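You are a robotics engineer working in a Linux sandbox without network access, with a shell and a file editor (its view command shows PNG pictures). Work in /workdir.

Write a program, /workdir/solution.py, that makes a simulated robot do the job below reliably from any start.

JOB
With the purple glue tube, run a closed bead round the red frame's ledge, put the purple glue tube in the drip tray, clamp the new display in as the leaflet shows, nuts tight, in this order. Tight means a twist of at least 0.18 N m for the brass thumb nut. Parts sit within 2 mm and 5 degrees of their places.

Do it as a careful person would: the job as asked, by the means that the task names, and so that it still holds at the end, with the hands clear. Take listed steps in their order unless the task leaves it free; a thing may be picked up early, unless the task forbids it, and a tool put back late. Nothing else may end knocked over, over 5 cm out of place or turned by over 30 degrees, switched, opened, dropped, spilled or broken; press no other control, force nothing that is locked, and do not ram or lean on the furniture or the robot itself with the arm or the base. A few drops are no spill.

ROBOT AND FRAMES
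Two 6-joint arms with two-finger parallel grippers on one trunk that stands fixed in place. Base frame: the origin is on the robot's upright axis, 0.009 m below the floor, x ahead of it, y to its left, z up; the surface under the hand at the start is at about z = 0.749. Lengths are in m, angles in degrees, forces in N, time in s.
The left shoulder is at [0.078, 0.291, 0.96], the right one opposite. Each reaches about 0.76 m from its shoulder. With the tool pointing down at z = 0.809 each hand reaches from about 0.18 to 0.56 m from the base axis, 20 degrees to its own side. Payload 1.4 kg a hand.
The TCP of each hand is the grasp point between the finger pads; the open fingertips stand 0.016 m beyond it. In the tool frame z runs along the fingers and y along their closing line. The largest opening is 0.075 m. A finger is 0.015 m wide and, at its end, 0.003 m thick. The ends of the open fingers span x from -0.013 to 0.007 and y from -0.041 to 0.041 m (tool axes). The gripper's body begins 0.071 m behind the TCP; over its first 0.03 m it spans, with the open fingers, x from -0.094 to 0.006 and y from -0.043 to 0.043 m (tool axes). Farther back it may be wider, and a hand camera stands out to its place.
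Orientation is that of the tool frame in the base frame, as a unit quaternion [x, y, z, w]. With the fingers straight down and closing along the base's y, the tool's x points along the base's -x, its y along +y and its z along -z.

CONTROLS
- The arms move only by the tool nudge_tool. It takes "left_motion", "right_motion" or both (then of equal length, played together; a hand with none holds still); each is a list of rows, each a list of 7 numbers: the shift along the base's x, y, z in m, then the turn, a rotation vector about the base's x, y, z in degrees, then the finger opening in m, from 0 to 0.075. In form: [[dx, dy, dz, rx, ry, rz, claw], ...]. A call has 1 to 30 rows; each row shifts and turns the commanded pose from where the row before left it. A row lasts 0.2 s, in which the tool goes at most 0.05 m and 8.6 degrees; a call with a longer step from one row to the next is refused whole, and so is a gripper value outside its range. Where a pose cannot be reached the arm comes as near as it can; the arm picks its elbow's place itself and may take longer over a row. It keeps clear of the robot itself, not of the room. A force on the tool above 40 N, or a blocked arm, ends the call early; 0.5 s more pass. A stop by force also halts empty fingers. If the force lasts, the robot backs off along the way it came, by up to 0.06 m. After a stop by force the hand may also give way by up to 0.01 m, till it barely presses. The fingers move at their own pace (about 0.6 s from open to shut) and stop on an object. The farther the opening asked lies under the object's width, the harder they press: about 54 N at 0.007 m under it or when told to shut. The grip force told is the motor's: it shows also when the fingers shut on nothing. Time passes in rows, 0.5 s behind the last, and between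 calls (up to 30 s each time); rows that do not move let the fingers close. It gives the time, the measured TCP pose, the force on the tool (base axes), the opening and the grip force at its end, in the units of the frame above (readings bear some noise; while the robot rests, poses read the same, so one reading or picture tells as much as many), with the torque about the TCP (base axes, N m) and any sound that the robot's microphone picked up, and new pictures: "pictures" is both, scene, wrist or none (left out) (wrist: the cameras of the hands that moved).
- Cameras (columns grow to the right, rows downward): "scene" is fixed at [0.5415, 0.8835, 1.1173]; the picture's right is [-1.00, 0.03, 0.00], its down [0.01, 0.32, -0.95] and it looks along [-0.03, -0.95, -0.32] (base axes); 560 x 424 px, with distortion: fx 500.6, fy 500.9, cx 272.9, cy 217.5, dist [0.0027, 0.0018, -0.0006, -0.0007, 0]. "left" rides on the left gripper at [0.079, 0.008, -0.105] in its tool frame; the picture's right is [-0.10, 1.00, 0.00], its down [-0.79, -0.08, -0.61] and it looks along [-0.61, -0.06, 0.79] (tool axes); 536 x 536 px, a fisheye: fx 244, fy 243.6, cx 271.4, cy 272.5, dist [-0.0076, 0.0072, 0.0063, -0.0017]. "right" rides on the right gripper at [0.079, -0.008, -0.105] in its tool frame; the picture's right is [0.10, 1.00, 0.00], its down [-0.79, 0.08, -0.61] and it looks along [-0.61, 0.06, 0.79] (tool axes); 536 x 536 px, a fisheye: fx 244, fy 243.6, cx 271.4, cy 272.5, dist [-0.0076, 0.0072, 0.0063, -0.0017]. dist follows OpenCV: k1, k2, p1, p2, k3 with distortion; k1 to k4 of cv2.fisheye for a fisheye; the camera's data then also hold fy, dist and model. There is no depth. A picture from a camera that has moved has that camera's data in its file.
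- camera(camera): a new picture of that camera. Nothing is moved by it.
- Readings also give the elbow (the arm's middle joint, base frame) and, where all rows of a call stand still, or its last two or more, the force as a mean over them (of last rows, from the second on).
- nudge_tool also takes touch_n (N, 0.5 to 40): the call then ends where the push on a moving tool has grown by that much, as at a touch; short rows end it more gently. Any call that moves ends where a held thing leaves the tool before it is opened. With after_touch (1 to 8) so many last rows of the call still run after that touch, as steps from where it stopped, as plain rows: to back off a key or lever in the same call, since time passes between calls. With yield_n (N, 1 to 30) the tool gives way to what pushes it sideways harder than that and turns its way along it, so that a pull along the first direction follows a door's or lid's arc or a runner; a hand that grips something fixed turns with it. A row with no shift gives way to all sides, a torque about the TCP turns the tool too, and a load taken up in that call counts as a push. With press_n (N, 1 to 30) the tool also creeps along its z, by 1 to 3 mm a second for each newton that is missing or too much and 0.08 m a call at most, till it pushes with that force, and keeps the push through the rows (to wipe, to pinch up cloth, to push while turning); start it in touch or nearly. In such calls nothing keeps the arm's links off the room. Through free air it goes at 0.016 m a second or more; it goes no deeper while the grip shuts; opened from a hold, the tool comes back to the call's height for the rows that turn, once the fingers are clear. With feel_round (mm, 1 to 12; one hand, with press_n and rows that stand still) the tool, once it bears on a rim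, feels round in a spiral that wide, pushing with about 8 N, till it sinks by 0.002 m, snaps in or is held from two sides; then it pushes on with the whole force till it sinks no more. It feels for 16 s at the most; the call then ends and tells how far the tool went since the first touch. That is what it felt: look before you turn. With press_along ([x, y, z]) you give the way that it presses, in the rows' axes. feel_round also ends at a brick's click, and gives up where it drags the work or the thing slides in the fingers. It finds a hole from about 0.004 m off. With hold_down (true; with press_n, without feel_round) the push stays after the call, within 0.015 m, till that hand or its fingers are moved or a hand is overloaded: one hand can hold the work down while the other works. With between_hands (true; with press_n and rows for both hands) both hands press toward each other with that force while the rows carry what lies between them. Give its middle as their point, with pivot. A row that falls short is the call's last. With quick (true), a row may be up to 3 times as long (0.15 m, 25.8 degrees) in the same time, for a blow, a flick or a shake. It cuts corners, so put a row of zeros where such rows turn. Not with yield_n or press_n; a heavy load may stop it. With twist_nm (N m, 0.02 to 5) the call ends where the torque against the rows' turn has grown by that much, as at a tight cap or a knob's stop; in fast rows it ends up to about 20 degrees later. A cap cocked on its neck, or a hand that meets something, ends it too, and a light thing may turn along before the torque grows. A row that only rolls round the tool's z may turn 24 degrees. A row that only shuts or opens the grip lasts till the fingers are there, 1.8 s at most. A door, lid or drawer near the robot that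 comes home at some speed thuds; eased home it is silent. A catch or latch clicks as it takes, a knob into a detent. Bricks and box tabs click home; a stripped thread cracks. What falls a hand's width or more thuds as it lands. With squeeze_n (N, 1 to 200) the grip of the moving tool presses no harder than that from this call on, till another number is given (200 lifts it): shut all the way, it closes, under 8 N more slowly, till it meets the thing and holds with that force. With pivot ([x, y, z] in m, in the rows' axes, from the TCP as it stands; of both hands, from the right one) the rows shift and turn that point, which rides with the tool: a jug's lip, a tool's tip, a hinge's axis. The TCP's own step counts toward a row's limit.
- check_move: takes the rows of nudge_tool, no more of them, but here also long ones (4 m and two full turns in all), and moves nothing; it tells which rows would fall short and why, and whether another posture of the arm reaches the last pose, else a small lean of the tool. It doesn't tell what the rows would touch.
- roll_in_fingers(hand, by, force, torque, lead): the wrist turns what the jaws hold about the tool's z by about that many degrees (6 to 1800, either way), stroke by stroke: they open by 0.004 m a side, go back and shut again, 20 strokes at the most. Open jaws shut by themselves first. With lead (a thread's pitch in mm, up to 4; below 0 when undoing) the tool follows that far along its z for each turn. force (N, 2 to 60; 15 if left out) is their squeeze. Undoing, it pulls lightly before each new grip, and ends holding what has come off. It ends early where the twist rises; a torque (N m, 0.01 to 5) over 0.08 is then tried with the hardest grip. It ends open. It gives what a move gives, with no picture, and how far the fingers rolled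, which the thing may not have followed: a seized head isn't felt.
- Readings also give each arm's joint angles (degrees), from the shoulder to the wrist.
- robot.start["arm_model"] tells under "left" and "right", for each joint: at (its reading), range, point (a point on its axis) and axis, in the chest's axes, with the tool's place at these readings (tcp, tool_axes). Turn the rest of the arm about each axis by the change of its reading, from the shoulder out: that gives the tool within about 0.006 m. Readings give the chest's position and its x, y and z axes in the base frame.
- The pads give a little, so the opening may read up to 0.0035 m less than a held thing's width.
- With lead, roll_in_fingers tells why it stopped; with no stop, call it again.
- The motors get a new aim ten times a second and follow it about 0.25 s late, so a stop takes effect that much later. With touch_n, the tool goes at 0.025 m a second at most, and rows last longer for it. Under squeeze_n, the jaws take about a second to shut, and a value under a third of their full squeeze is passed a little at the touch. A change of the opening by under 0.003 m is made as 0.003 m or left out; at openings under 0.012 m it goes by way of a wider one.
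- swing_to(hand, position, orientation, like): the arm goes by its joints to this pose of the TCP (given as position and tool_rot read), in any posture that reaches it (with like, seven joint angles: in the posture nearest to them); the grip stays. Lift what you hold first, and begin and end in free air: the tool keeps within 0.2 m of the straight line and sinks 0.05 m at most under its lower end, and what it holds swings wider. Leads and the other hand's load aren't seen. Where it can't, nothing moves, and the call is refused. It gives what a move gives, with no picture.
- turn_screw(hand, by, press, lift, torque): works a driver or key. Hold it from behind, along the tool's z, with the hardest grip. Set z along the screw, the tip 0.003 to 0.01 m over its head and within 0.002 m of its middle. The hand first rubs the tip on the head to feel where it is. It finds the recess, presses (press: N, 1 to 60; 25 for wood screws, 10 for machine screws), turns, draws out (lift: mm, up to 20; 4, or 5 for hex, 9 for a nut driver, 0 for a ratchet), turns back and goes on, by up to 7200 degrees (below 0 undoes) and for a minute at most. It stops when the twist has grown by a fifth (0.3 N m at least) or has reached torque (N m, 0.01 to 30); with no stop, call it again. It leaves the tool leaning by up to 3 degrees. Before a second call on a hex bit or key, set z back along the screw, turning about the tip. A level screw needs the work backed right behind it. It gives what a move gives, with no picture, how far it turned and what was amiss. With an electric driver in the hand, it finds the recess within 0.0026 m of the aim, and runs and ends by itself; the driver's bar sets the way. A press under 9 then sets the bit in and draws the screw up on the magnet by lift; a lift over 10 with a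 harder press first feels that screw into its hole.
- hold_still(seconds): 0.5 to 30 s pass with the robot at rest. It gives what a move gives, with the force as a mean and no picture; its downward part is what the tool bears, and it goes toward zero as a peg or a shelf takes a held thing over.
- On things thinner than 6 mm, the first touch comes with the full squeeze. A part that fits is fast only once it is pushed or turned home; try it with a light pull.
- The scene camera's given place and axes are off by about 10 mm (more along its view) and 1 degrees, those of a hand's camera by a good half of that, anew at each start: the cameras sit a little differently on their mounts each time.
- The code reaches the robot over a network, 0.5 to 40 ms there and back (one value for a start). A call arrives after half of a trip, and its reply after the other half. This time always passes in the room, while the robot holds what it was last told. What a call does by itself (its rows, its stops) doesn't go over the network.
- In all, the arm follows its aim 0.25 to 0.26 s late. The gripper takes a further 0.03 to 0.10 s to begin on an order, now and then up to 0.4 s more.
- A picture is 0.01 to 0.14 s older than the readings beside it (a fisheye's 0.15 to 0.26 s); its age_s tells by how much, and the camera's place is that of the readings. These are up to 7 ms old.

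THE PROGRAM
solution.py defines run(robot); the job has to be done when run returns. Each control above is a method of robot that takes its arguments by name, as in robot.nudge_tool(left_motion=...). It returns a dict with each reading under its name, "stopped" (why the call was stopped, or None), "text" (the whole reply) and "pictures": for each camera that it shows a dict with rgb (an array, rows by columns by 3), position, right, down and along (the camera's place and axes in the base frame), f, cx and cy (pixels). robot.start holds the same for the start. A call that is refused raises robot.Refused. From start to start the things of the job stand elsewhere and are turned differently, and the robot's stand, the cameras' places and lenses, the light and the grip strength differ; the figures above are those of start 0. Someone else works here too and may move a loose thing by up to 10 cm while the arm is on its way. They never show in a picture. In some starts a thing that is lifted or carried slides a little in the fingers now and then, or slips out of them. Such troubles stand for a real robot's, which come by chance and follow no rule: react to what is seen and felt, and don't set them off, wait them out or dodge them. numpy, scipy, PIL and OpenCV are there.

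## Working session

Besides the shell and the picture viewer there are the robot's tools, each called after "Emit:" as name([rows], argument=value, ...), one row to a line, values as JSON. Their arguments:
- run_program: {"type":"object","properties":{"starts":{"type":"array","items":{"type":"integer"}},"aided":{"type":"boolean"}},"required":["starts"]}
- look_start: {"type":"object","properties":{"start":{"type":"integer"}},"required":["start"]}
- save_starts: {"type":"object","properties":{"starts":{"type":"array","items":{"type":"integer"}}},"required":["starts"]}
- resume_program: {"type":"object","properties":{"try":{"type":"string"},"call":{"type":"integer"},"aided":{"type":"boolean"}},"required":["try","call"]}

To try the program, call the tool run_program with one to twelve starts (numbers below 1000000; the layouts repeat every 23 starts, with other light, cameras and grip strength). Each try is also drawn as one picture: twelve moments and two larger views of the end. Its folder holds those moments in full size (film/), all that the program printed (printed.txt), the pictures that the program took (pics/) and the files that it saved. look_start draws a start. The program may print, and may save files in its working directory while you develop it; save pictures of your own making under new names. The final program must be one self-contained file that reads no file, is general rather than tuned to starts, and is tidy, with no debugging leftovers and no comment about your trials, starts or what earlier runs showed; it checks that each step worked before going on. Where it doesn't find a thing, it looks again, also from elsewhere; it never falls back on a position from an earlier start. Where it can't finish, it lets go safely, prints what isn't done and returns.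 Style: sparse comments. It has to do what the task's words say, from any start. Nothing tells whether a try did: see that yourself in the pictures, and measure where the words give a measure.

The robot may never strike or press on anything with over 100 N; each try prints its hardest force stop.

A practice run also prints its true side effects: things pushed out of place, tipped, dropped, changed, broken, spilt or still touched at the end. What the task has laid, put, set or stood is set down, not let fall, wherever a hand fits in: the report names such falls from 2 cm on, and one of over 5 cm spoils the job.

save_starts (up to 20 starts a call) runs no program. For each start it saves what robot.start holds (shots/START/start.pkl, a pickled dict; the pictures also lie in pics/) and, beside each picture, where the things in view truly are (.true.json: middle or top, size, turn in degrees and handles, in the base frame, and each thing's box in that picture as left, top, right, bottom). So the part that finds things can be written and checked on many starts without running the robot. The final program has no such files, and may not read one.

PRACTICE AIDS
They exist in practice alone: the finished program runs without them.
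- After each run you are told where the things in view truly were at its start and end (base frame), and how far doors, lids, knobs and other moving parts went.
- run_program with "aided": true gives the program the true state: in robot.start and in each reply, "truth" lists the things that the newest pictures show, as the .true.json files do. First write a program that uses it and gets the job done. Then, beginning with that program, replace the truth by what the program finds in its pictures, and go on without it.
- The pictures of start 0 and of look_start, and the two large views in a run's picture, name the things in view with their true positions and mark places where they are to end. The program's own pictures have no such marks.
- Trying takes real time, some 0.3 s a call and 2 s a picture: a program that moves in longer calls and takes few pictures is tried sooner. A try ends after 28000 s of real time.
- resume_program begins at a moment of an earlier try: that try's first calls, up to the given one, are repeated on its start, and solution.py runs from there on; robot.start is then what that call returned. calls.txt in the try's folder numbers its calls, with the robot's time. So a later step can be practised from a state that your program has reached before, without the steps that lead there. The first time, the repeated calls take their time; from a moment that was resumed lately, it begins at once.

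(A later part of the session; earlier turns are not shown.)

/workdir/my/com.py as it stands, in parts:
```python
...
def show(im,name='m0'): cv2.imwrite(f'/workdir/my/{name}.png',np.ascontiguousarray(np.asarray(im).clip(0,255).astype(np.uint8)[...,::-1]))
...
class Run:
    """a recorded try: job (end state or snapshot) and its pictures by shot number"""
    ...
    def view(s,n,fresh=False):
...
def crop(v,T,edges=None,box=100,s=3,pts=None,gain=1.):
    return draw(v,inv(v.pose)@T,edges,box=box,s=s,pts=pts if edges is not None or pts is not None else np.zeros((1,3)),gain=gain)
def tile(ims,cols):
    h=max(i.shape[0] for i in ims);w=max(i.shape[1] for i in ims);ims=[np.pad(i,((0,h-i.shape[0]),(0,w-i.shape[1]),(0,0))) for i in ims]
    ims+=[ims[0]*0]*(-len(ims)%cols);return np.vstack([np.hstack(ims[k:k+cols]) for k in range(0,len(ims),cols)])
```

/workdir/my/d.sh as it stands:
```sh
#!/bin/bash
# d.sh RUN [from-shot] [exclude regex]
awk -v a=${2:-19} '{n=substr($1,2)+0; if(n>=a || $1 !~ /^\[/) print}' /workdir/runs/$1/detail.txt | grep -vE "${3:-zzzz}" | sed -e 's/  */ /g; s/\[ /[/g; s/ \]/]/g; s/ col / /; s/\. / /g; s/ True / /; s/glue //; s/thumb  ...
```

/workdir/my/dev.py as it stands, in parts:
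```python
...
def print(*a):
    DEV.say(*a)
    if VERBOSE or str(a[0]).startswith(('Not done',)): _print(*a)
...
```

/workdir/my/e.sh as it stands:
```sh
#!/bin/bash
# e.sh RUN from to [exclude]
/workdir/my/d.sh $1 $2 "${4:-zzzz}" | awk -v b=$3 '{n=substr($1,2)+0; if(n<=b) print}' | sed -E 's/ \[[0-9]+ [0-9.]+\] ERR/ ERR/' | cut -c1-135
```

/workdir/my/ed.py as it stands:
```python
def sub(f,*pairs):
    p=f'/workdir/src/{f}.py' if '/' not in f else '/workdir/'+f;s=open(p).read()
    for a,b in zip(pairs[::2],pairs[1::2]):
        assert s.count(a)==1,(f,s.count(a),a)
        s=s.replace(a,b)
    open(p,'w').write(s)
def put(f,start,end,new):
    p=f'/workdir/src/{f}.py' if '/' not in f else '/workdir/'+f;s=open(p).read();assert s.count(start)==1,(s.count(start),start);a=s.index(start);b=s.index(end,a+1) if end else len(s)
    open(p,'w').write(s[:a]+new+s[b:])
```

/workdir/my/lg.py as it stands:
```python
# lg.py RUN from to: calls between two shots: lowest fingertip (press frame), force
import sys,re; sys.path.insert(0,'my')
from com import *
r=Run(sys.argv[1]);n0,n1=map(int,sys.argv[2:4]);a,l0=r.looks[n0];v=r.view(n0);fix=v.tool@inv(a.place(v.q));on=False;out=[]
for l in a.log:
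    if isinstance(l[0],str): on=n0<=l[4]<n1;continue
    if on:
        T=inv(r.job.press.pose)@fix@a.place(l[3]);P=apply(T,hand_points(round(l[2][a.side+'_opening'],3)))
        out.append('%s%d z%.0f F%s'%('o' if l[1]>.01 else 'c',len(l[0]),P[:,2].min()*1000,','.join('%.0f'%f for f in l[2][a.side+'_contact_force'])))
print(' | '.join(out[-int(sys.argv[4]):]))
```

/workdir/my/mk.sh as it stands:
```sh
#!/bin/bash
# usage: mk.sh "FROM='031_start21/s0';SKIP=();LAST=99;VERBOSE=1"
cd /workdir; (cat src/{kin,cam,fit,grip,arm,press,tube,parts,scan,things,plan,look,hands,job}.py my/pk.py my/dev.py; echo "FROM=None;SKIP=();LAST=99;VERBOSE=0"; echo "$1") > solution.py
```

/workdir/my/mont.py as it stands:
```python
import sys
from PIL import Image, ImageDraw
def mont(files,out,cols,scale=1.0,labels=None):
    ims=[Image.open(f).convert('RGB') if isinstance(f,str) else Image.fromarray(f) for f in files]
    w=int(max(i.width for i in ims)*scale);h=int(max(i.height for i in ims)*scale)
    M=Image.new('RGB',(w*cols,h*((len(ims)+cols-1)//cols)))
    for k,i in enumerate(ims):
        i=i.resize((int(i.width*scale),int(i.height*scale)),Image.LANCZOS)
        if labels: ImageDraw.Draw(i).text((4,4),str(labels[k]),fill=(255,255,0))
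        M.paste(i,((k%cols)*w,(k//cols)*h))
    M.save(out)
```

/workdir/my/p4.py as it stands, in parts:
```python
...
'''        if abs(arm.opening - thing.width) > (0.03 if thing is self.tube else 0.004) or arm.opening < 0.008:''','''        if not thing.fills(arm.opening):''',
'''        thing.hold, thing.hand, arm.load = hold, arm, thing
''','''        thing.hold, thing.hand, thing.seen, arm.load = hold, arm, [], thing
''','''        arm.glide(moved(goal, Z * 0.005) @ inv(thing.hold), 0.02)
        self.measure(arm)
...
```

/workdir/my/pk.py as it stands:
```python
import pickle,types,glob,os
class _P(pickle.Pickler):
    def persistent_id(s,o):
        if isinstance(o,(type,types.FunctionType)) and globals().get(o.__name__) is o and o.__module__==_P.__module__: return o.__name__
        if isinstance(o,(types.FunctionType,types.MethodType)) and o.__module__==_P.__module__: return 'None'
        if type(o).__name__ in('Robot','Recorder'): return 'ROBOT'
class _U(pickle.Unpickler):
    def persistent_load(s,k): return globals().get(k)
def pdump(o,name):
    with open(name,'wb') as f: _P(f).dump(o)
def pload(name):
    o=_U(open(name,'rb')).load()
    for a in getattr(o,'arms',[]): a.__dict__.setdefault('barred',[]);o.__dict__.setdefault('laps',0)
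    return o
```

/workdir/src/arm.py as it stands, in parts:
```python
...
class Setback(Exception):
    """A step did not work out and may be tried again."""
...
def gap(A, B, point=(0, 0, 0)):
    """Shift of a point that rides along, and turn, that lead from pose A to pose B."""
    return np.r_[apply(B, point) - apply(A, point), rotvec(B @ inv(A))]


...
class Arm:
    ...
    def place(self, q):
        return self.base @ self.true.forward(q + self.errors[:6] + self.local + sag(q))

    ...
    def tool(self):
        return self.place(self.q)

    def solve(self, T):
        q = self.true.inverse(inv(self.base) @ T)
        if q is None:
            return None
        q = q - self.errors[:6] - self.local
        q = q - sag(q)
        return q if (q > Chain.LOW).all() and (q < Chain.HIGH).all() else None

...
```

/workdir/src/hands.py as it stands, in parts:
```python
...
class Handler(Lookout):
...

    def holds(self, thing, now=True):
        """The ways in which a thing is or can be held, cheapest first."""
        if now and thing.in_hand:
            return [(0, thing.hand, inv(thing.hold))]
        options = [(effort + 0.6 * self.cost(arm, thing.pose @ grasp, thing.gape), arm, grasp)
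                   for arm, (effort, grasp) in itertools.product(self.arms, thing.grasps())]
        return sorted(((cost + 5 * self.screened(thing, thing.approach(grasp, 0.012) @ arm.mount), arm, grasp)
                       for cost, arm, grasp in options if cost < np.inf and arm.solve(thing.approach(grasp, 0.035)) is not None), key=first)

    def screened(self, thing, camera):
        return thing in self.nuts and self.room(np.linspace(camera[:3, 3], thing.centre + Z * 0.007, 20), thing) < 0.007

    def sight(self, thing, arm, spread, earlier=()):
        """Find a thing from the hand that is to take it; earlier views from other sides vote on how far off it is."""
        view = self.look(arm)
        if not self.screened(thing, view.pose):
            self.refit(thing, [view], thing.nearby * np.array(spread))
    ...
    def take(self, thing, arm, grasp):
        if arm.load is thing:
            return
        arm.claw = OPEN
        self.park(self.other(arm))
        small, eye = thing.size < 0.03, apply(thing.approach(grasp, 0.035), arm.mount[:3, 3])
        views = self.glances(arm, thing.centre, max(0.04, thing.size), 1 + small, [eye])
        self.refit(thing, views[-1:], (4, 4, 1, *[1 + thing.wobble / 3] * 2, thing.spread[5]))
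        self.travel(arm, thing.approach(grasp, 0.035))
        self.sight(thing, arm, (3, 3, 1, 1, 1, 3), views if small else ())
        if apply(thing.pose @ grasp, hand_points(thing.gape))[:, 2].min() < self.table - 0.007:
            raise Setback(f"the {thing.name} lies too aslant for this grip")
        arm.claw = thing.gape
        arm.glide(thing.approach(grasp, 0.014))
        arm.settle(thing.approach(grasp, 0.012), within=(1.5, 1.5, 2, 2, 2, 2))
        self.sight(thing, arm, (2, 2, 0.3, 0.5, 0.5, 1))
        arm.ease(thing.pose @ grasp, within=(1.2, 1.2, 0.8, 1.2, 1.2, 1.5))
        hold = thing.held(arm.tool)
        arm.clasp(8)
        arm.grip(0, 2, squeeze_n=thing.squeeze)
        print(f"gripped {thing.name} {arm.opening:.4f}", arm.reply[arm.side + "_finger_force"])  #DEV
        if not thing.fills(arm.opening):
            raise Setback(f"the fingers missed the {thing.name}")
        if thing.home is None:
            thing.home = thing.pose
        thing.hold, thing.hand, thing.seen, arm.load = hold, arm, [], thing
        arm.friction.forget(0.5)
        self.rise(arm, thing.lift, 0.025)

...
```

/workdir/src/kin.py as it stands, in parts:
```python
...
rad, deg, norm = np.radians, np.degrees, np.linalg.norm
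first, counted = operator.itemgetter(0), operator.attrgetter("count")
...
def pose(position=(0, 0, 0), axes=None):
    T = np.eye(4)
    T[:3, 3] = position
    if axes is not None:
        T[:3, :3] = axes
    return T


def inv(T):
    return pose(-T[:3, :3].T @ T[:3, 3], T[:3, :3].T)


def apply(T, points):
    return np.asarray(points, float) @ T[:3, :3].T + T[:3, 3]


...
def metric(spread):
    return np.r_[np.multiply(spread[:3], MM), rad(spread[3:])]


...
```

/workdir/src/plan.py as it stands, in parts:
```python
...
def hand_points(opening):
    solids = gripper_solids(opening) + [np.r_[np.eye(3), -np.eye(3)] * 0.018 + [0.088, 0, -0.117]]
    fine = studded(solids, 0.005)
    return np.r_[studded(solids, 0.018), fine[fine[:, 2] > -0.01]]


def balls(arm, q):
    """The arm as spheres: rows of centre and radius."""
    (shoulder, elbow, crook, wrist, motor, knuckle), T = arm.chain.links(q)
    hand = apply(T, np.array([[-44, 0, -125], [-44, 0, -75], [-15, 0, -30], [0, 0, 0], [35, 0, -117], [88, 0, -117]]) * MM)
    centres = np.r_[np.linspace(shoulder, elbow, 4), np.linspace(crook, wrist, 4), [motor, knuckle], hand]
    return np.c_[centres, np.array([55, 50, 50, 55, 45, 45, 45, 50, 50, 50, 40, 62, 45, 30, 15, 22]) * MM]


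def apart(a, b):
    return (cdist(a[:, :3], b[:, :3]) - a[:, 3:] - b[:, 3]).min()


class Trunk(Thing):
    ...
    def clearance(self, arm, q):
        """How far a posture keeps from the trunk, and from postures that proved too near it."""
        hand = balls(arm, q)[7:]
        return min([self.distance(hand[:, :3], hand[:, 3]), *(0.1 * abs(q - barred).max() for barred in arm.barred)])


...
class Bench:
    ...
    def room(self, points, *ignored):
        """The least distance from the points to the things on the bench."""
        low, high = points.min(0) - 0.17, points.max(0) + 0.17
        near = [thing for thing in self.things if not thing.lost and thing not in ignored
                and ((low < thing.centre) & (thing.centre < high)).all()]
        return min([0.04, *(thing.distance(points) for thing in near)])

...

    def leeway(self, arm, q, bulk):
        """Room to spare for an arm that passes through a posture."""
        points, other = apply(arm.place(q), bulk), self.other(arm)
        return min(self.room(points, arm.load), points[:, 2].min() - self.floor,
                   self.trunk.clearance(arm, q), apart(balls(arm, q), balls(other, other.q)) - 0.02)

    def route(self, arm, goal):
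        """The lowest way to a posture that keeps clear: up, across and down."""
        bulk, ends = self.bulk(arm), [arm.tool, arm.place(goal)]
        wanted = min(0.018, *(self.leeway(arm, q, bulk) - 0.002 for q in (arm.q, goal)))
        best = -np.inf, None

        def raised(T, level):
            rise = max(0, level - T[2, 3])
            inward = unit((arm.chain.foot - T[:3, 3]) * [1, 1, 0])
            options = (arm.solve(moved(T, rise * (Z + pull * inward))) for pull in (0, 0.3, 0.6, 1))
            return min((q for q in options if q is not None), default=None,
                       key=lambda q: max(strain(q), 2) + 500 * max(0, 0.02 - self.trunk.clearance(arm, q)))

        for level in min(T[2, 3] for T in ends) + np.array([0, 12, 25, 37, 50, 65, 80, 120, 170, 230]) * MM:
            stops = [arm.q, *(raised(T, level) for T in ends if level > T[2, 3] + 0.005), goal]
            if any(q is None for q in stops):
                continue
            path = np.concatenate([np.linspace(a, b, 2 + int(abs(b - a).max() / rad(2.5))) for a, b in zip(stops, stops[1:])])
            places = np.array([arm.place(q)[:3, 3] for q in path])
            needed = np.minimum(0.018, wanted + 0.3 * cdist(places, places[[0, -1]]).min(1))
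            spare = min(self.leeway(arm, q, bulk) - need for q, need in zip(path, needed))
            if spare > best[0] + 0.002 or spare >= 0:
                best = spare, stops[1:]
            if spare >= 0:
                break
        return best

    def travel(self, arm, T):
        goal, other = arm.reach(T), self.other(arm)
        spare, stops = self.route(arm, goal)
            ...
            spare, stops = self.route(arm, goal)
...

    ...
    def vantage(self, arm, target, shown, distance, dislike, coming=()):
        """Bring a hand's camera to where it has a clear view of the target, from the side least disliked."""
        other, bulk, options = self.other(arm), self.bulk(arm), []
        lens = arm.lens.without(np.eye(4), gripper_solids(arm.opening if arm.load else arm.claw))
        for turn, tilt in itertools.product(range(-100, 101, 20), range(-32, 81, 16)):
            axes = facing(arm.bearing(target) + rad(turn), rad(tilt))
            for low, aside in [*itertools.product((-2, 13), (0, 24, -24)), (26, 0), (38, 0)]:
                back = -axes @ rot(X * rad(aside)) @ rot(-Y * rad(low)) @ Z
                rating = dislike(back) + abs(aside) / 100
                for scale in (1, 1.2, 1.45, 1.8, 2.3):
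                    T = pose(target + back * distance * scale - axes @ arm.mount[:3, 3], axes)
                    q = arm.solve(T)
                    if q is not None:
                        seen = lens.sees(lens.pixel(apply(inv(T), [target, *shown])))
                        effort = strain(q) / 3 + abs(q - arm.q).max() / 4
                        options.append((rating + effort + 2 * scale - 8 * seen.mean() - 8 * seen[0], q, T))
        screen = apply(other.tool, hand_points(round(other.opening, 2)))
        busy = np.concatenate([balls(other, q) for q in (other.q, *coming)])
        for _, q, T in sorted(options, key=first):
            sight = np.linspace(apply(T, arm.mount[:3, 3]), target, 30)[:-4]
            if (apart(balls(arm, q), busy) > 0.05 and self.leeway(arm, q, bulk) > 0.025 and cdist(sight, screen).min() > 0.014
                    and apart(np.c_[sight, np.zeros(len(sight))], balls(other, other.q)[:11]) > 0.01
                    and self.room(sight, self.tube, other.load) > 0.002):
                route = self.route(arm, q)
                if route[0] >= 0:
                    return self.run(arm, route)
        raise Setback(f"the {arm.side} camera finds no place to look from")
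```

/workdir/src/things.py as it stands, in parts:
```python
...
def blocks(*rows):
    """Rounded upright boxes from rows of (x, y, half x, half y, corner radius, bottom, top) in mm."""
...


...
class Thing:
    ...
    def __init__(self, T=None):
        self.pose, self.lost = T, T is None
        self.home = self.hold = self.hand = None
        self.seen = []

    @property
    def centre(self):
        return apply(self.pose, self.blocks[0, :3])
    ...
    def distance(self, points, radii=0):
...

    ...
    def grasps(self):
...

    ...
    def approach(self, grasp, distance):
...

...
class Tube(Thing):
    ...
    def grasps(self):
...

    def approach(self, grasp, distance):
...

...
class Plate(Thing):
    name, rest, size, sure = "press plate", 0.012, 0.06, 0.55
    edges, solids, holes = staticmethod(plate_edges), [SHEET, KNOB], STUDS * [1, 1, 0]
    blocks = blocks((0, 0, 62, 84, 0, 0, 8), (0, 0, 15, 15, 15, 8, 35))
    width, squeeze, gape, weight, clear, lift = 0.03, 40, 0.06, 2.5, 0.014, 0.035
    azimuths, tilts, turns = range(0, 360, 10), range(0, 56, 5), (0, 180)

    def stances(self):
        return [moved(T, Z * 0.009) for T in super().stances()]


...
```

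```bash
cd /workdir && my/e.sh 049_start87 0 999 'anchor|frame|align' | head -40
```

```text
[204] spot tube 286 0.53 d [0 0 0 0 0 0.] at [172.2 -70.9 18 -40.7 20.9 156.5] ERR [5.3 2.3 -4.3]
[204] choose tube left cost 27.1 q [-37 59 -12 -32 10 -11.]
[206] refit tube 102 0.70 d [-5.7 -6 2 1 -1.7 -9.3] at [167.3 -77.6 20 -39 21.1 147.] ERR [2.8 -0.6 -2.6]
[207] refit tube 72 0.53 d [0 0 0.2 1.1 -0.5 1.8] at [167.3 -77.6 20.1 -39.7 19 148.6] ERR [1.6 -2.9 -2.1]
[207] votes [0 0 0 -1.8 1.8 0.6 1.8 -1.5 -1.1] ERR [-0.2 -1.7 -0.9]
[208] refit tube 64 0.48 d [0.3 0.3 -0 -0 0 0.] at [166.7 -76.5 22 -40.9 19.2 148.] ERR [0.1 -1.3 -0.9]
[208] votes [0 0 0.] ERR [0.1 -1.3 -0.9]
[208] gripped tube 0.0192 7.6
[210] measure0 tube 240 0.86 d [-0.5 -0.5 2.3 -1.1 -0.8 -1.1] at [31.5 69.8 62.3 -8.2 -1.5 139.] ERR [-0.5 -0.5 -0.7]
[212] measure0 tube 221 0.80 d [-0 0.1 0 0.1 -0.1 -0.6] at [30.9 71.8 15.5 -6.9 -2.6 139.1] ERR [-0.3 -0.1 -0.4]
[214] measure0 tube 217 0.78 d [-0.1 0.1 0.1 0 -0.1 -0.5] at [30.6 71.8 7.8 -6.4 -2.6 138.7] ERR [-1.1 -0.3 -0.]
[214] dose 0 23.3 0.0177
[216] measure0 tube 207 0.74 d [-0.1 -0.2 0 0.1 0.1 -0.5] at [29.2 73.5 8 -5.4 -2.3 139.8] ERR [-1.3 -0.7 0.3]
[216] dose 1 21.8 0.0177
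[218] measure0 tube 227 0.81 d [0.2 -0.2 -0 -0.1 -0.1 -0.2] at [-33.7 -11.9 61.1 7.2 2.4 139.3] ERR [-1 -0.5 0.2]
[220] measure0 tube 209 0.74 d [-0.1 0.1 0.1 0.1 0.1 -0.] at [-31.8 -9.6 15.1 7.4 2.3 140.1] ERR [-0.7 -0.5 0.2]
[222] measure0 tube 188 0.67 d [0.1 -0.3 0 -0.2 -0.1 -0.2] at [-32.1 -10.5 7.8 6.5 3 140.1] ERR [-0.7 -0.3 -0.1]
[222] dose 30 21.4 0.0177
[224] measure0 tube 197 0.70 d [0.3 0.1 -0.1 -0 -0.2 -0.1] at [-31.7 -14.4 7.5 5.6 3 139.6] ERR [-0.4 -0.9 -0.3]
[224] dose 31 21.3 0.0177
[226] choose tube left cost 26.8 q False
[226] tray cost 8.0 [-76.1 -20.7 12.7] [-3 72 -24 -9 -31 -79.]
[227] refit drip tray 85 0.97 d [0.8 0.9 -1.1 0.2 0.5 0.2] at [167.3 199.4 -11.6 -0.9 -0.7 92.7] ERR [-1 0.7 0.4]
[229] patch [12.2 -16.2 -4.5]
```

```bash
cd /workdir && my/mk.sh "FROM='047_start85/s3';REBUILD=6
def EXP(job):
    job.TRIES=1;DEV.shots=500
    job.attempt(lambda:job.start_nut(0))"
```

```text
(no output)
```

Emit:
resume_program(try="047_start85", call=1229, aided=true)

```text
start 85: the program ran to its end; ended at 1423 s after 45 calls; force stops 1, the hardest at 42 N; side effects: sc swabs tipped; sc swabs was pushed out of place; picture: runs/050_start85/film.png
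truly, at the start (base frame, m): purple glue tube middle [0.547, -0.188, 0.839], turned -22.0 degrees; red frame middle [0.382, -0.085, 0.765], turned 175.0 degrees; drip top [0.583, 0.002, 0.754], turned -109.0 degrees; new display middle [0.338, 0.155, 0.763], turned -176.0 degrees; rubber press pad middle [0.443, 0.161, 0.767], turned -86.0 degrees; clear press plate middle [0.388, -0.309, 0.78], turned -99.0 degrees; brass thumb nut middle [0.299, -0.159, 0.759], turned -27.0 degrees; brass thumb nut middle [0.328, -0.447, 0.757], turned 145.0 degrees; brass thumb nut middle [0.576, -0.294, 0.757], turned 139.0 degrees; brass thumb nut middle [0.269, -0.281, 0.763], turned 30.0 degrees; clamp rest middle [0.333, -0.301, 0.756], turned -99.0 degrees; display rest middle [0.388, 0.158, 0.756], turned -86.0 degrees; glue stand middle [0.547, -0.188, 0.781], turned -112.0 degrees; teal mister middle [0.369, -0.55, 0.804], turned -95.0 degrees; blue swab tube middle [0.47, -0.545, 0.791], turned -95.0 degrees; drip tray middle [0.583, 0.002, 0.759], turned -109.0 degrees
truly, at the end (base frame, m): purple glue tube middle [0.581, -0.012, 0.765], turned -9.0 degrees; red frame middle [0.383, -0.085, 0.765], turned 175.0 degrees; drip top [0.583, 0.001, 0.754], turned -109.0 degrees; new display middle [0.383, -0.084, 0.767], turned 175.0 degrees; rubber press pad middle [0.383, -0.084, 0.773], turned -95.0 degrees; clear press plate middle [0.383, -0.084, 0.795], turned -95.0 degrees; brass thumb nut middle [0.299, -0.159, 0.759], turned -27.0 degrees; brass thumb nut middle [0.328, -0.447, 0.757], turned 145.0 degrees; brass thumb nut middle [0.576, -0.294, 0.757], turned 139.0 degrees; brass thumb nut middle [0.269, -0.281, 0.763], turned 30.0 degrees; clamp rest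 middle [0.333, -0.301, 0.756], turned -99.0 degrees; glue stand middle [0.547, -0.188, 0.781], turned -112.0 degrees; drip tray middle [0.583, 0.001, 0.759], turned -109.0 degrees; display rest middle [0.388, 0.158, 0.756], turned -86.0 degrees; spares rest middle [0.493, 0.482, 0.756], turned -95.0 degrees; green-striped battery middle [0.501, 0.529, 0.765], turned -95.0 degrees
 pics 504 cpu 3
```

```bash
cd /workdir && my/e.sh 050_start85 0 999 'anchor|frame|align' | head -14; python my/lg.py 050_start85 504 505 40
```

```text
[500] choose nut right cost 3.5 q [39 9 68 -15 1 -57.]
[502] refit nut 64 0.91 d [2.1 1.4 2.2 3.4 -8.5 1.9] at [-72.1 -80.2 -7.6 2.3 -30.5 7.5] ERR [0.7 0.3 0.4]
[503] refit nut 74 0.77 d [0.2 -1 -0.7 -0.2 1 -0.1] at [-71.8 -81.1 -8.3 2 -29.5 7.4] ERR [1 -0.6 -0.2]
[503] votes [-0.4 -0.1 -0.3 0.3 1.1 -0.9 0 0 0.] ERR [1 -0.6 -0.2]
[504] refit nut 85 0.89 d [0.6 1.6 0.3 -0.3 0.3 -0.2] at [-71.4 -79.5 -8 1.7 -29.2 7.4] ERR [1.5 1 0.1]
[504] votes [0 0 0.] ERR [1.5 1 0.1]
[504] >> stopped in row 4 (right hand): the force on the tool passed its limit at 42 N (the readings are from after the stop); the comm
[504] Setback: a move of the right arm was cut short (stopped in row 4 (right hand): the force on the tool passed its limit at 42 N (th
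o4 z-5 F-11,-3,13 | o4 z-6 F-11,-4,15 | o4 z-6 F-12,-4,15 | o4 z-6 F-14,-4,14 | o4 z-7 F-14,-5,15 | o4 z-7 F-15,-4,19 | o4 z-7 F-6,-1,10 | o3 z-11 F-1,0,1 | o9 z32 F-1,0,-3
```

```bash
cd /workdir && sed -n 22,36p src/grip.py; cat > my/t6.py <<'EOF'
import sys; sys.path.insert(0,'my')
from com import *
r=Run('050_start85');job=r.job;P=inv(job.press.pose);v=r.view(504);a=v.arm
nut=min(job.nuts,key=lambda n:norm(n.centre-v.tool[:3,3]))
H=hand_points(.042);pts=apply(v.tool,H)
for t in job.things:
    if not t.lost:
        d=[t.distance(p[None]) for p in pts];k=np.argmin(d)
        if d[k]<.03: print(t.name,round(d[k]*1000,1),H[k]*1000,apply(P,pts[k])*1000)
print((P@v.tool)[:3])
for c,arm,g in job.holds(nut)[:6]:
    T=P@nut.pose@g;print(arm.side,round(c,1),'z',T[:3,2],'y',T[:3,1],'room',round(job.room(apply(nut.pose@g,H),nut)*1000,1))
show(tile([crop(r.view(n),nut.pose,nut.edges,box=200,s=2,gain=1.3) for n in (501,502,504)],3))
EOF
python my/t6.py
```

```text
    return np.concatenate(parts)


def box(xs, ys, zs):
    return np.array([[x, y, z] for x in xs for y in ys for z in zs], float)


def gripper_solids(opening, tips=(1, -1)):
    solids = [box((-0.085, 0.004), (-0.042, 0.042), (-0.072, -0.088)),
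              box((-0.07, -0.012), (-0.04, 0.04), (-0.085, -0.098)),
              np.r_[circle(0.03, -0.09, (-0.044, 0), 8), circle(0.03, -0.22, (-0.044, 0), 8)]]
    tip = np.r_[FINGER_BACK[:3], FINGER_PAD[:2], [[0.006, 0, 0.016], [0.006, 0, -0.013]]]
    root = np.r_[FINGER_BACK[2:], FINGER_PAD[1:], box((-0.085, 0.006), (0.003, 0.025), (-0.055, -0.07))]
    solids += [(part + Y * opening / 2) * [1, s, 1] for part, sides in ((tip, tips), (root, (1, -1))) for s in sides]
    return solids + [box((0, 0.007), (-0.04, 0.04), (-0.065, -0.075))]
press 9.2 [ -5.35 -21.1   14.4 ] [-58.79 -74.46  21.59]
display 24.8 [  6.2 -22.3  16. ] [-53.74 -84.2   17.47]
rubber pad 28.5 [  6.2 -22.3  16. ] [-53.74 -84.2   17.47]
press plate -2.6 [  0.91 -22.62  13.67] [-55.98 -80.27  21.09]
thumb nut 4.9 [ 2.08 21.01 13.37] [-93.26 -86.32  -0.77]
[[ 0.29 -0.86  0.42 -0.08]
 [-0.91 -0.11  0.4  -0.09]
 [-0.3  -0.5  -0.81  0.02]]
left 3.6 z [ 0.28 -0.21 -0.94] y [ 0.7  -0.62  0.35] room 1.8
left 4.1 z [ 0.39 -0.08 -0.92] y [ 0.7  -0.62  0.35] room 3.0
left 4.1 z [ 0.22 -0.15 -0.96] y [ 0.54 -0.8   0.25] room 1.6
left 6.1 z [ 0.49  0.06 -0.87] y [ 0.81 -0.4   0.43] room 0.6
left 8.6 z [-0.01 -0.01 -1.  ] y [ 0.13 -0.99  0.  ] room 2.0
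left 8.9 z [ 0.08 -0.25 -0.97] y [ 0.54 -0.8   0.25] room 0.9
```

```bash
cd /workdir && python - <<'EOF'
import sys,glob; sys.path.insert(0,'my')
from com import *
for d in sorted(glob.glob('runs/04[47]_*/s0.pkl')):
    job=pload(d);T={}
    for a in job.arms:
        for l in a.log:
            if isinstance(l[0],str):
                for t in l[5]: T[t['name']]=t
    M=job.press.pose@inv(job.true);o=[]
    for n,t in T.items():
        if 'centre' in t and any(k in n for k in('mister','swab','brush','blower','squeegee')):
            p=apply(M,t['centre']);o.append((n.split()[1][:4],int(cdist(job.posts[:,:2],p[None,:2]).min()*1000) if len(job.posts) else -1))
    sel=job.posts[job.posts[:,1]>job.press.pose[1,3]-.38]
    print(d[5:16],*[f'{a}{b}' for a,b in sorted(o)],'other',len(sel),np.unique(np.round(apply(inv(job.press.pose),sel)[:,:2]*10).astype(int),axis=0).tolist() if len(sel) else '')
for n,t in T.items():
    if 'centre' in t and t['size'][2]>.03: print(n,apply(inv(job.true),t['centre'])*1000,t['size'],t['yaw'])
EOF
```

```text
044_start46 dust1 lens11 mist13 mist59 sque5 swab61 other 77 [[2, 3], [3, -1], [3, 0], [3, 1], [3, 2], [3, 3]]
044_start48 dust2 lens5 mist17 swab13 other 67 [[0, -2], [3, -1], [3, 0], [3, 1], [3, 2], [3, 3], [4, -1], [4, 1], [4, 2], [4, 3]]
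044_start50 dust1 lens5 mist11 mist57 sque13 swab62 other 11 [[-1, -2], [-1, -1], [3, 0], [3, 1]]
044_start51 dust5 lens5 mist13 sque4 swab17 other 4 [[3, 1]]
044_start57 dust2 lens3 mist11 mist67 sque2 swab15 other 56 [[3, -1], [3, 0], [3, 2], [4, -1], [4, 0]]
044_start59 dust1 lens2 mist13 mist66 sque5 swab15 other 41 [[0, -1], [3, -1], [3, 0], [3, 1], [3, 2], [3, 3]]
044_start60 dust3 lens2 mist16 swab11 other 874 [[-1, 4], [-1, 5], [0, 4], [0, 5], [0, 6], [1, 4], [1, 5], [1, 6], [2, 4], [2, 5], [3, -1], [3, 0], [3, 1], [3, 2], [3, 3], [3, 4]]
044_start61 dust6 lens4 mist15 sque5 swab15 other 2 [[3, -1]]
044_start62 dust2 lens5 mist16 mist51 sque6 swab13 other 57 [[3, -2], [3, -1], [3, 0], [3, 2], [3, 3], [4, -1], [4, 0], [4, 3]]
044_start63 dust2 lens3 mist9 sque1 swab11 other 42 [[2, 3], [3, -1], [3, 1], [3, 2], [3, 3]]
044_start64 dust0 lens4 mist11 sque7 swab15 other 10 [[0, -1], [3, -1], [3, 0], [3, 1]]
044_start68 dust3 lens4 mist12 sque1 swab13 other 54 [[3, -1], [3, 0], [3, 1]]
047_start69 dust3 lens6 mist12 mist57 sque10 swab12 other 89 [[2, 3], [3, -1], [3, 0], [3, 2], [3, 3]]
047_start70 dust3 lens4 mist15 sque12 swab16 other 42 [[3, 0], [3, 1]]
047_start72 dust2 lens0 mist17 sque4 swab4 other 28 [[3, -1], [3, 0], [3, 1]]
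047_start73 dust0 lens7 mist17 mist57 sque3 swab60 other 9 [[3, 0], [3, 1], [3, 2]]
047_start75 dust4 lens6 mist15 mist23 sque14 swab62 other 53 [[2, 3], [3, -1], [3, 1], [3, 2], [3, 3]]
047_start76 dust3 lens5 mist17 sque8 swab12 other 74 [[-1, -3], [3, -1], [3, 0], [3, 1], [3, 2], [4, -1], [4, 2]]
047_start77 dust5 lens1 mist16 mist49 sque6 swab13 other 91 [[0, -3], [3, -1], [3, 0], [3, 1], [3, 2], [3, 3], [4, -1], [4, 0], [4, 1], [4, 2]]
047_start78 dust4 lens0 mist18 sque4 swab13 other 70 [[3, -1], [3, 0], [3, 1], [3, 2], [3, 3]]
047_start79 dust3 lens4 mist14 sque6 swab4 other 131 [[-1, 3], [3, -2], [3, -1], [3, 0], [3, 3], [4, 3]]
047_start81 dust1 lens6 mist10 mist53 sque2 swab65 other 5 [[3, 1], [3, 2]]
047_start85 dust438 lens504 mist436 swab364 other 28 [[3, -1], [3, 0], [4, -1]]
047_start87 dust3 lens4 mist12 sque2 swab7 other 771 [[-1, 3], [-1, 4], [-1, 5], [0, 3], [0, 4], [0, 5], [1, 3], [1, 4], [1, 5], [1, 6], [2, 3], [2, 4], [2, 5], [3, -1], [3, 0], [3, 1], [3, 3], [3, 4]]
purple glue tube [153.67 -65.3   77.  ] [0.046, 0.028, 0.153] -45.0
clear press plate [ 132.6 -247.5   16. ] [0.168, 0.124, 0.035] 155.0
cleaning caddy [ -89.59 -544.35    5.  ] [0.228, 0.068, 0.034] -96.0
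teal mister [  29.71 -464.44   43.  ] [0.033, 0.033, 0.109] -96.0
yellow lens brush [  20.07 -544.89   41.  ] [0.019, 0.019, 0.105] -96.0
orange squeegee [  30.   -620.26   19.  ] [0.012, 0.052, 0.062] -76.0
blue swab tube [ 129.74 -449.9    29.  ] [0.023, 0.023, 0.082] -96.0
glue stand [153.67 -65.3   19.  ] [0.07, 0.07, 0.062] -135.0
leaflet [333.96  94.43 121.  ] [0.42, 0.193, 0.265] -98.0
red dust blower [ 129.67 -535.38   47.  ] [0.046, 0.046, 0.118] -96.0
```

```bash
cd /workdir && python - <<'EOF'
import sys; sys.path.insert(0,'my')
from ed import *
put('plan','    def leeway(','    def route(','''    def leeway(self, arm, q, bulk):
        """Room to spare in a posture: to the things, the table, whatever may stand at its ends, the trunk and the other arm."""
        points, other = apply(arm.place(q), bulk), self.other(arm)
        aside = 0 if self.press.lost else abs(apply(inv(self.press.pose), points)[:, 1])
        fringe = self.table + np.clip(1.8 * (aside - 0.37), 0, 0.12)
        return np.array([self.room(points, arm.load), points[:, 2].min() - self.floor, (points[:, 2] - fringe).min(),
                         self.trunk.clearance(arm, q), apart(balls(arm, q), balls(other, other.q)) - 0.02])

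''')
sub('plan','''        wanted = min(0.018, *(self.leeway(arm, q, bulk) - 0.002 for q in (arm.q, goal)))
''','''        wanted = np.array([self.leeway(arm, q, bulk) for q in (arm.q, goal)]) - 0.003
''','''            needed = np.minimum(0.018, wanted + 0.3 * cdist(places, places[[0, -1]]).min(1))
            spare = min(self.leeway(arm, q, bulk) - need for q, need in zip(path, needed))
''','''            needed = np.minimum(0.018, wanted + 0.3 * cdist(places, places[[0, -1]])[..., None]).min(1)
            spare = ([self.leeway(arm, q, bulk) for q in path] - needed).min()
''','self.leeway(arm, q, bulk) > 0.025 and','self.leeway(arm, q, bulk).min() > 0.025 and')
sub('things','''blocks((0, 0, 62, 84, 0, 0, 8), (0, 0, 15, 15, 15, 8, 35))''','''blocks((0, 0, 62, 84, 0, 0, 8), (0, 0, 15, 15, 15, 8, 35), (0, 0, 62, 84, 0, -16, 0))''',
'''        self.seen = []

    @property
    def centre''','''        self.seen, self.tried = [], []

    @property
    def centre''')
put('hands','    def holds(','    def screened(','''    def holds(self, thing, now=True):
        """The ways in which a thing is or can be held, cheapest first."""
        def drawback(grasp):
            likeness = [norm(gap(T, thing.pose @ grasp) / metric([30] * 6)) for T in thing.tried]
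            return 5 * self.screened(thing, thing.approach(grasp, 0.012) @ arm.mount) + 5 * np.exp(np.negative(likeness)).sum()

        if now and thing.in_hand:
            return [(0, thing.hand, inv(thing.hold))]
        options = []
        for arm, (effort, grasp) in itertools.product(self.arms, thing.grasps()):
            cost = self.cost(arm, thing.pose @ grasp, thing.gape)
            if cost < np.inf and arm.solve(thing.approach(grasp, 0.035)) is not None:
                options.append((effort + 0.6 * cost + drawback(grasp), arm, grasp))
        return sorted(options, key=first)

''')
sub('hands','''        if apply(thing.pose @ grasp, hand_points(thing.gape))[:, 2].min() < self.table - 0.007:
            raise Setback(f"the {thing.name} lies too aslant for this grip")
''','''        hand = apply(thing.pose @ grasp, hand_points(thing.gape))
        if hand[:, 2].min() < self.table - 0.008 or self.room(hand, thing) < -0.002:
            raise Setback(f"the {thing.name} leaves no room for this grip")
''','''        self.travel(arm, thing.approach(grasp, 0.035))
''','''        thing.tried.append(thing.pose @ grasp)
        self.travel(arm, thing.approach(grasp, 0.035))
''','''        thing.hold, thing.hand, thing.seen, arm.load = hold, arm, [], thing
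''','''        thing.hold, thing.hand, arm.load = hold, arm, thing
        thing.seen, thing.tried = [], []
''')
sub('my/pk.py',"o.__dict__.setdefault('laps',0)","o.__dict__.setdefault('laps',0);[t.__dict__.setdefault('tried',[]) for t in o.things]")
EOF
python my/t6.py | tail -6; my/mk.sh "FROM='047_start69/s3';REBUILD=12
def EXP(job):
    job.TRIES=3;DEV.shots=500
    job.attempt(lambda:job.start_nut(3))"
```

```text
left 3.6 z [ 0.28 -0.21 -0.94] y [ 0.7  -0.62  0.35] room 1.8
left 4.1 z [ 0.39 -0.08 -0.92] y [ 0.7  -0.62  0.35] room 3.0
left 4.1 z [ 0.22 -0.15 -0.96] y [ 0.54 -0.8   0.25] room 1.6
left 8.6 z [-0.01 -0.01 -1.  ] y [ 0.13 -0.99  0.  ] room 2.0
left 8.9 z [ 0.08 -0.25 -0.97] y [ 0.54 -0.8   0.25] room 0.9
left 9.2 z [-0.17 -0.37 -0.92] y [ 0.52 -0.82  0.23] room 3.1
```

Emit:
resume_program(try="047_start69", call=2010, aided=true)

```text
start 69: the program ran to its end; ended at 2826 s after 193 calls; force stops 0; side effects: none; picture: runs/051_start69/film.png
truly, at the start (base frame, m): purple glue tube middle [0.619, 0.012, 0.825], turned 13.0 degrees; red frame middle [0.506, 0.077, 0.751], turned 174.0 degrees; drip top [0.692, 0.205, 0.74], turned -94.0 degrees; new display middle [0.476, 0.345, 0.749], turned 170.0 degrees; rubber press pad middle [0.58, 0.328, 0.753], turned -100.0 degrees; clear press plate middle [0.507, -0.112, 0.766], turned 179.0 degrees; brass thumb nut middle [0.481, 0.203, 0.745], turned -50.0 degrees; brass thumb nut middle [0.707, 0.045, 0.743], turned -76.0 degrees; brass thumb nut middle [0.333, -0.117, 0.743], turned 22.0 degrees; brass thumb nut middle [0.5, -0.32, 0.743], turned -46.0 degrees; cleaning caddy middle [0.361, -0.456, 0.753], turned -96.0 degrees; yellow lens brush middle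 [0.47, -0.467, 0.788], turned -96.0 degrees; teal mister middle [0.489, -0.388, 0.79], turned -96.0 degrees; orange squeegee middle [0.473, -0.543, 0.767], turned -76.0 degrees; display rest middle [0.525, 0.337, 0.742], turned -100.0 degrees; red dust blower middle [0.581, -0.468, 0.795], turned -96.0 degrees
truly, at the end (base frame, m): purple glue tube middle [0.692, 0.206, 0.751], turned -6.0 degrees; red frame middle [0.506, 0.077, 0.751], turned 175.0 degrees; drip top [0.692, 0.205, 0.74], turned -94.0 degrees; new display middle [0.506, 0.077, 0.754], turned 175.0 degrees; rubber press pad middle [0.505, 0.078, 0.759], turned 85.0 degrees; clear press plate middle [0.506, 0.077, 0.78], turned -95.0 degrees; brass thumb nut middle [0.562, 0.138, 0.779], turned 14.0 degrees; brass thumb nut middle [0.463, 0.148, 0.784], turned -114.0 degrees; brass thumb nut middle [0.449, 0.017, 0.779], turned 160.0 degrees; brass thumb nut middle [0.549, 0.007, 0.779], turned 79.0 degrees; display rest middle [0.526, 0.337, 0.742], turned -100.0 degrees; glue stand middle [0.619, 0.012, 0.767], turned -77.0 degrees; drip tray middle [0.692, 0.205, 0.745], turned -94.0 degrees; clamp rest middle [0.497, -0.158, 0.742], turned -96.0 degrees; leaflet middle [0.878, 0.071, 0.868], turned -100.0 degrees; teal mister middle [0.489, -0.388, 0.79], turned -96.0 degrees
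 pics 535 cpu 36
```

```bash
cd /workdir && my/e.sh 051_start69 0 999 'anchor|frame|align' | head -24
```

```text
[500] shunt 6 left [0 0 100 39.2 2 74.5]
[502] refit nut 81 0.84 d [-1.9 -0.8 -0.4 -1.9 -4 -0.] at [202.8 -13.8 -12.6 -1.7 -4.1 5.7] ERR [-1 -2.8 -1.6]
[503] refit nut 68 0.59 d [3.7 -1.7 2.8 -1.2 -1.4 0.3] at [206.6 -15.2 -9.7 -1.1 -1.5 6.] ERR [3.1 -4.2 1.3]
[503] votes [-0.4 0.1 -0 -6.3 3.7 1.7 2.9 -2.9 -0.9] ERR [0.1 -1.7 2.2]
[504] refit nut 36 0.31 False d [2.4 -1.9 0.5 -0.2 -0.1 0.] at [205.9 -14.2 -8.3 -0.2 -0.1 6.1] ERR [2.7 -3.3 2.7]
[504] Setback: the nut is not where it was.
[508] spot nut 247 0.64 d [0 0 0 -3.2 -2.1 -0.1] at [201.8 -12.3 -11.5 -3.1 -2.2 5.4] ERR [-1.7 -1.1 -0.5]
[508] shunt 6 left [0 0 100 39.2 2 74.5]
[510] refit nut 85 0.88 d [0.8 0.8 -0.2 -2.4 -3.5 0.] at [202.5 -11.5 -11.7 -2.2 -3.6 5.5] ERR [-1.2 -0.4 -0.7]
[511] refit nut 26 0.23 False d [-0.4 0 -0.6 -0.4 -0.2 -0.] at [202.1 -11.5 -12.3 -0.4 -0.2 5.5] ERR [-1.2 -0.7 -1.3]
[511] Setback: the nut is not where it was.
[515] spot nut 256 0.66 d [0 0 0 -5 -4.2 -0.2] at [202.9 -13 -11.4 -4.8 -4.4 5.4] ERR [-0.9 -1.7 -0.5]
[515] shunt 6 left [0 0 100 39.2 2 74.5]
[517] refit nut 80 0.83 d [-0.3 1.4 -0.2 -2.9 -3.7 0.] at [202.5 -11.7 -11.7 -2.7 -3.8 5.6] ERR [-1.3 -0.6 -0.7]
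[518] refit nut 70 0.60 d [3.2 -3.5 4.3 -1.8 -1.5 -0.] at [206 -14.9 -7.3 -1.7 -1.6 5.7] ERR [2.6 -3.9 3.7]
[518] votes [-0.3 0.2 -0 1.9 -1.7 -0.8] ERR [0.7 -2.6 4.4]
[519] refit nut 62 0.53 d [6.4 -4.6 1.2 -0.2 -0.1 -0.] at [210.8 -17.4 -5.4 -0.2 -0.1 5.7] ERR [7.5 -6.6 5.6]
[519] votes [0 0 0.] ERR [7.5 -6.6 5.6]
[519] gripped nut 0.0248 32.3
[519] choose nut left cost 0.3 q [-46 50 -6 44 -1 59.]
[521] refit nut 84 0.88 d [-0.7 0.6 -0.1 -1.8 -3.5 0.] at [-115.5 -61.9 -11.2 -0.1 -3.8 -39.8] ERR [-0.7 -0.3 -0.3]
[522] refit nut 56 0.80 d [-0.2 1.7 1.6 -0.9 0.4 0.4] at [-115.9 -60.2 -9.6 -1 -0.1 -39.4] ERR [-0.6 1.3 1.4]
[522] votes [-0.3 -0.4 -1.5 -0.3 0.3 -0 -0.1 1.6 1.6] ERR [-0.4 -0.4 -0.2]
[523] refit nut 67 0.71 d [0.7 1 0 0 0 0.] at [-115 -60.7 -11.2 -0 0 -39.4] ERR [0.2 0.7 -0.2]
```

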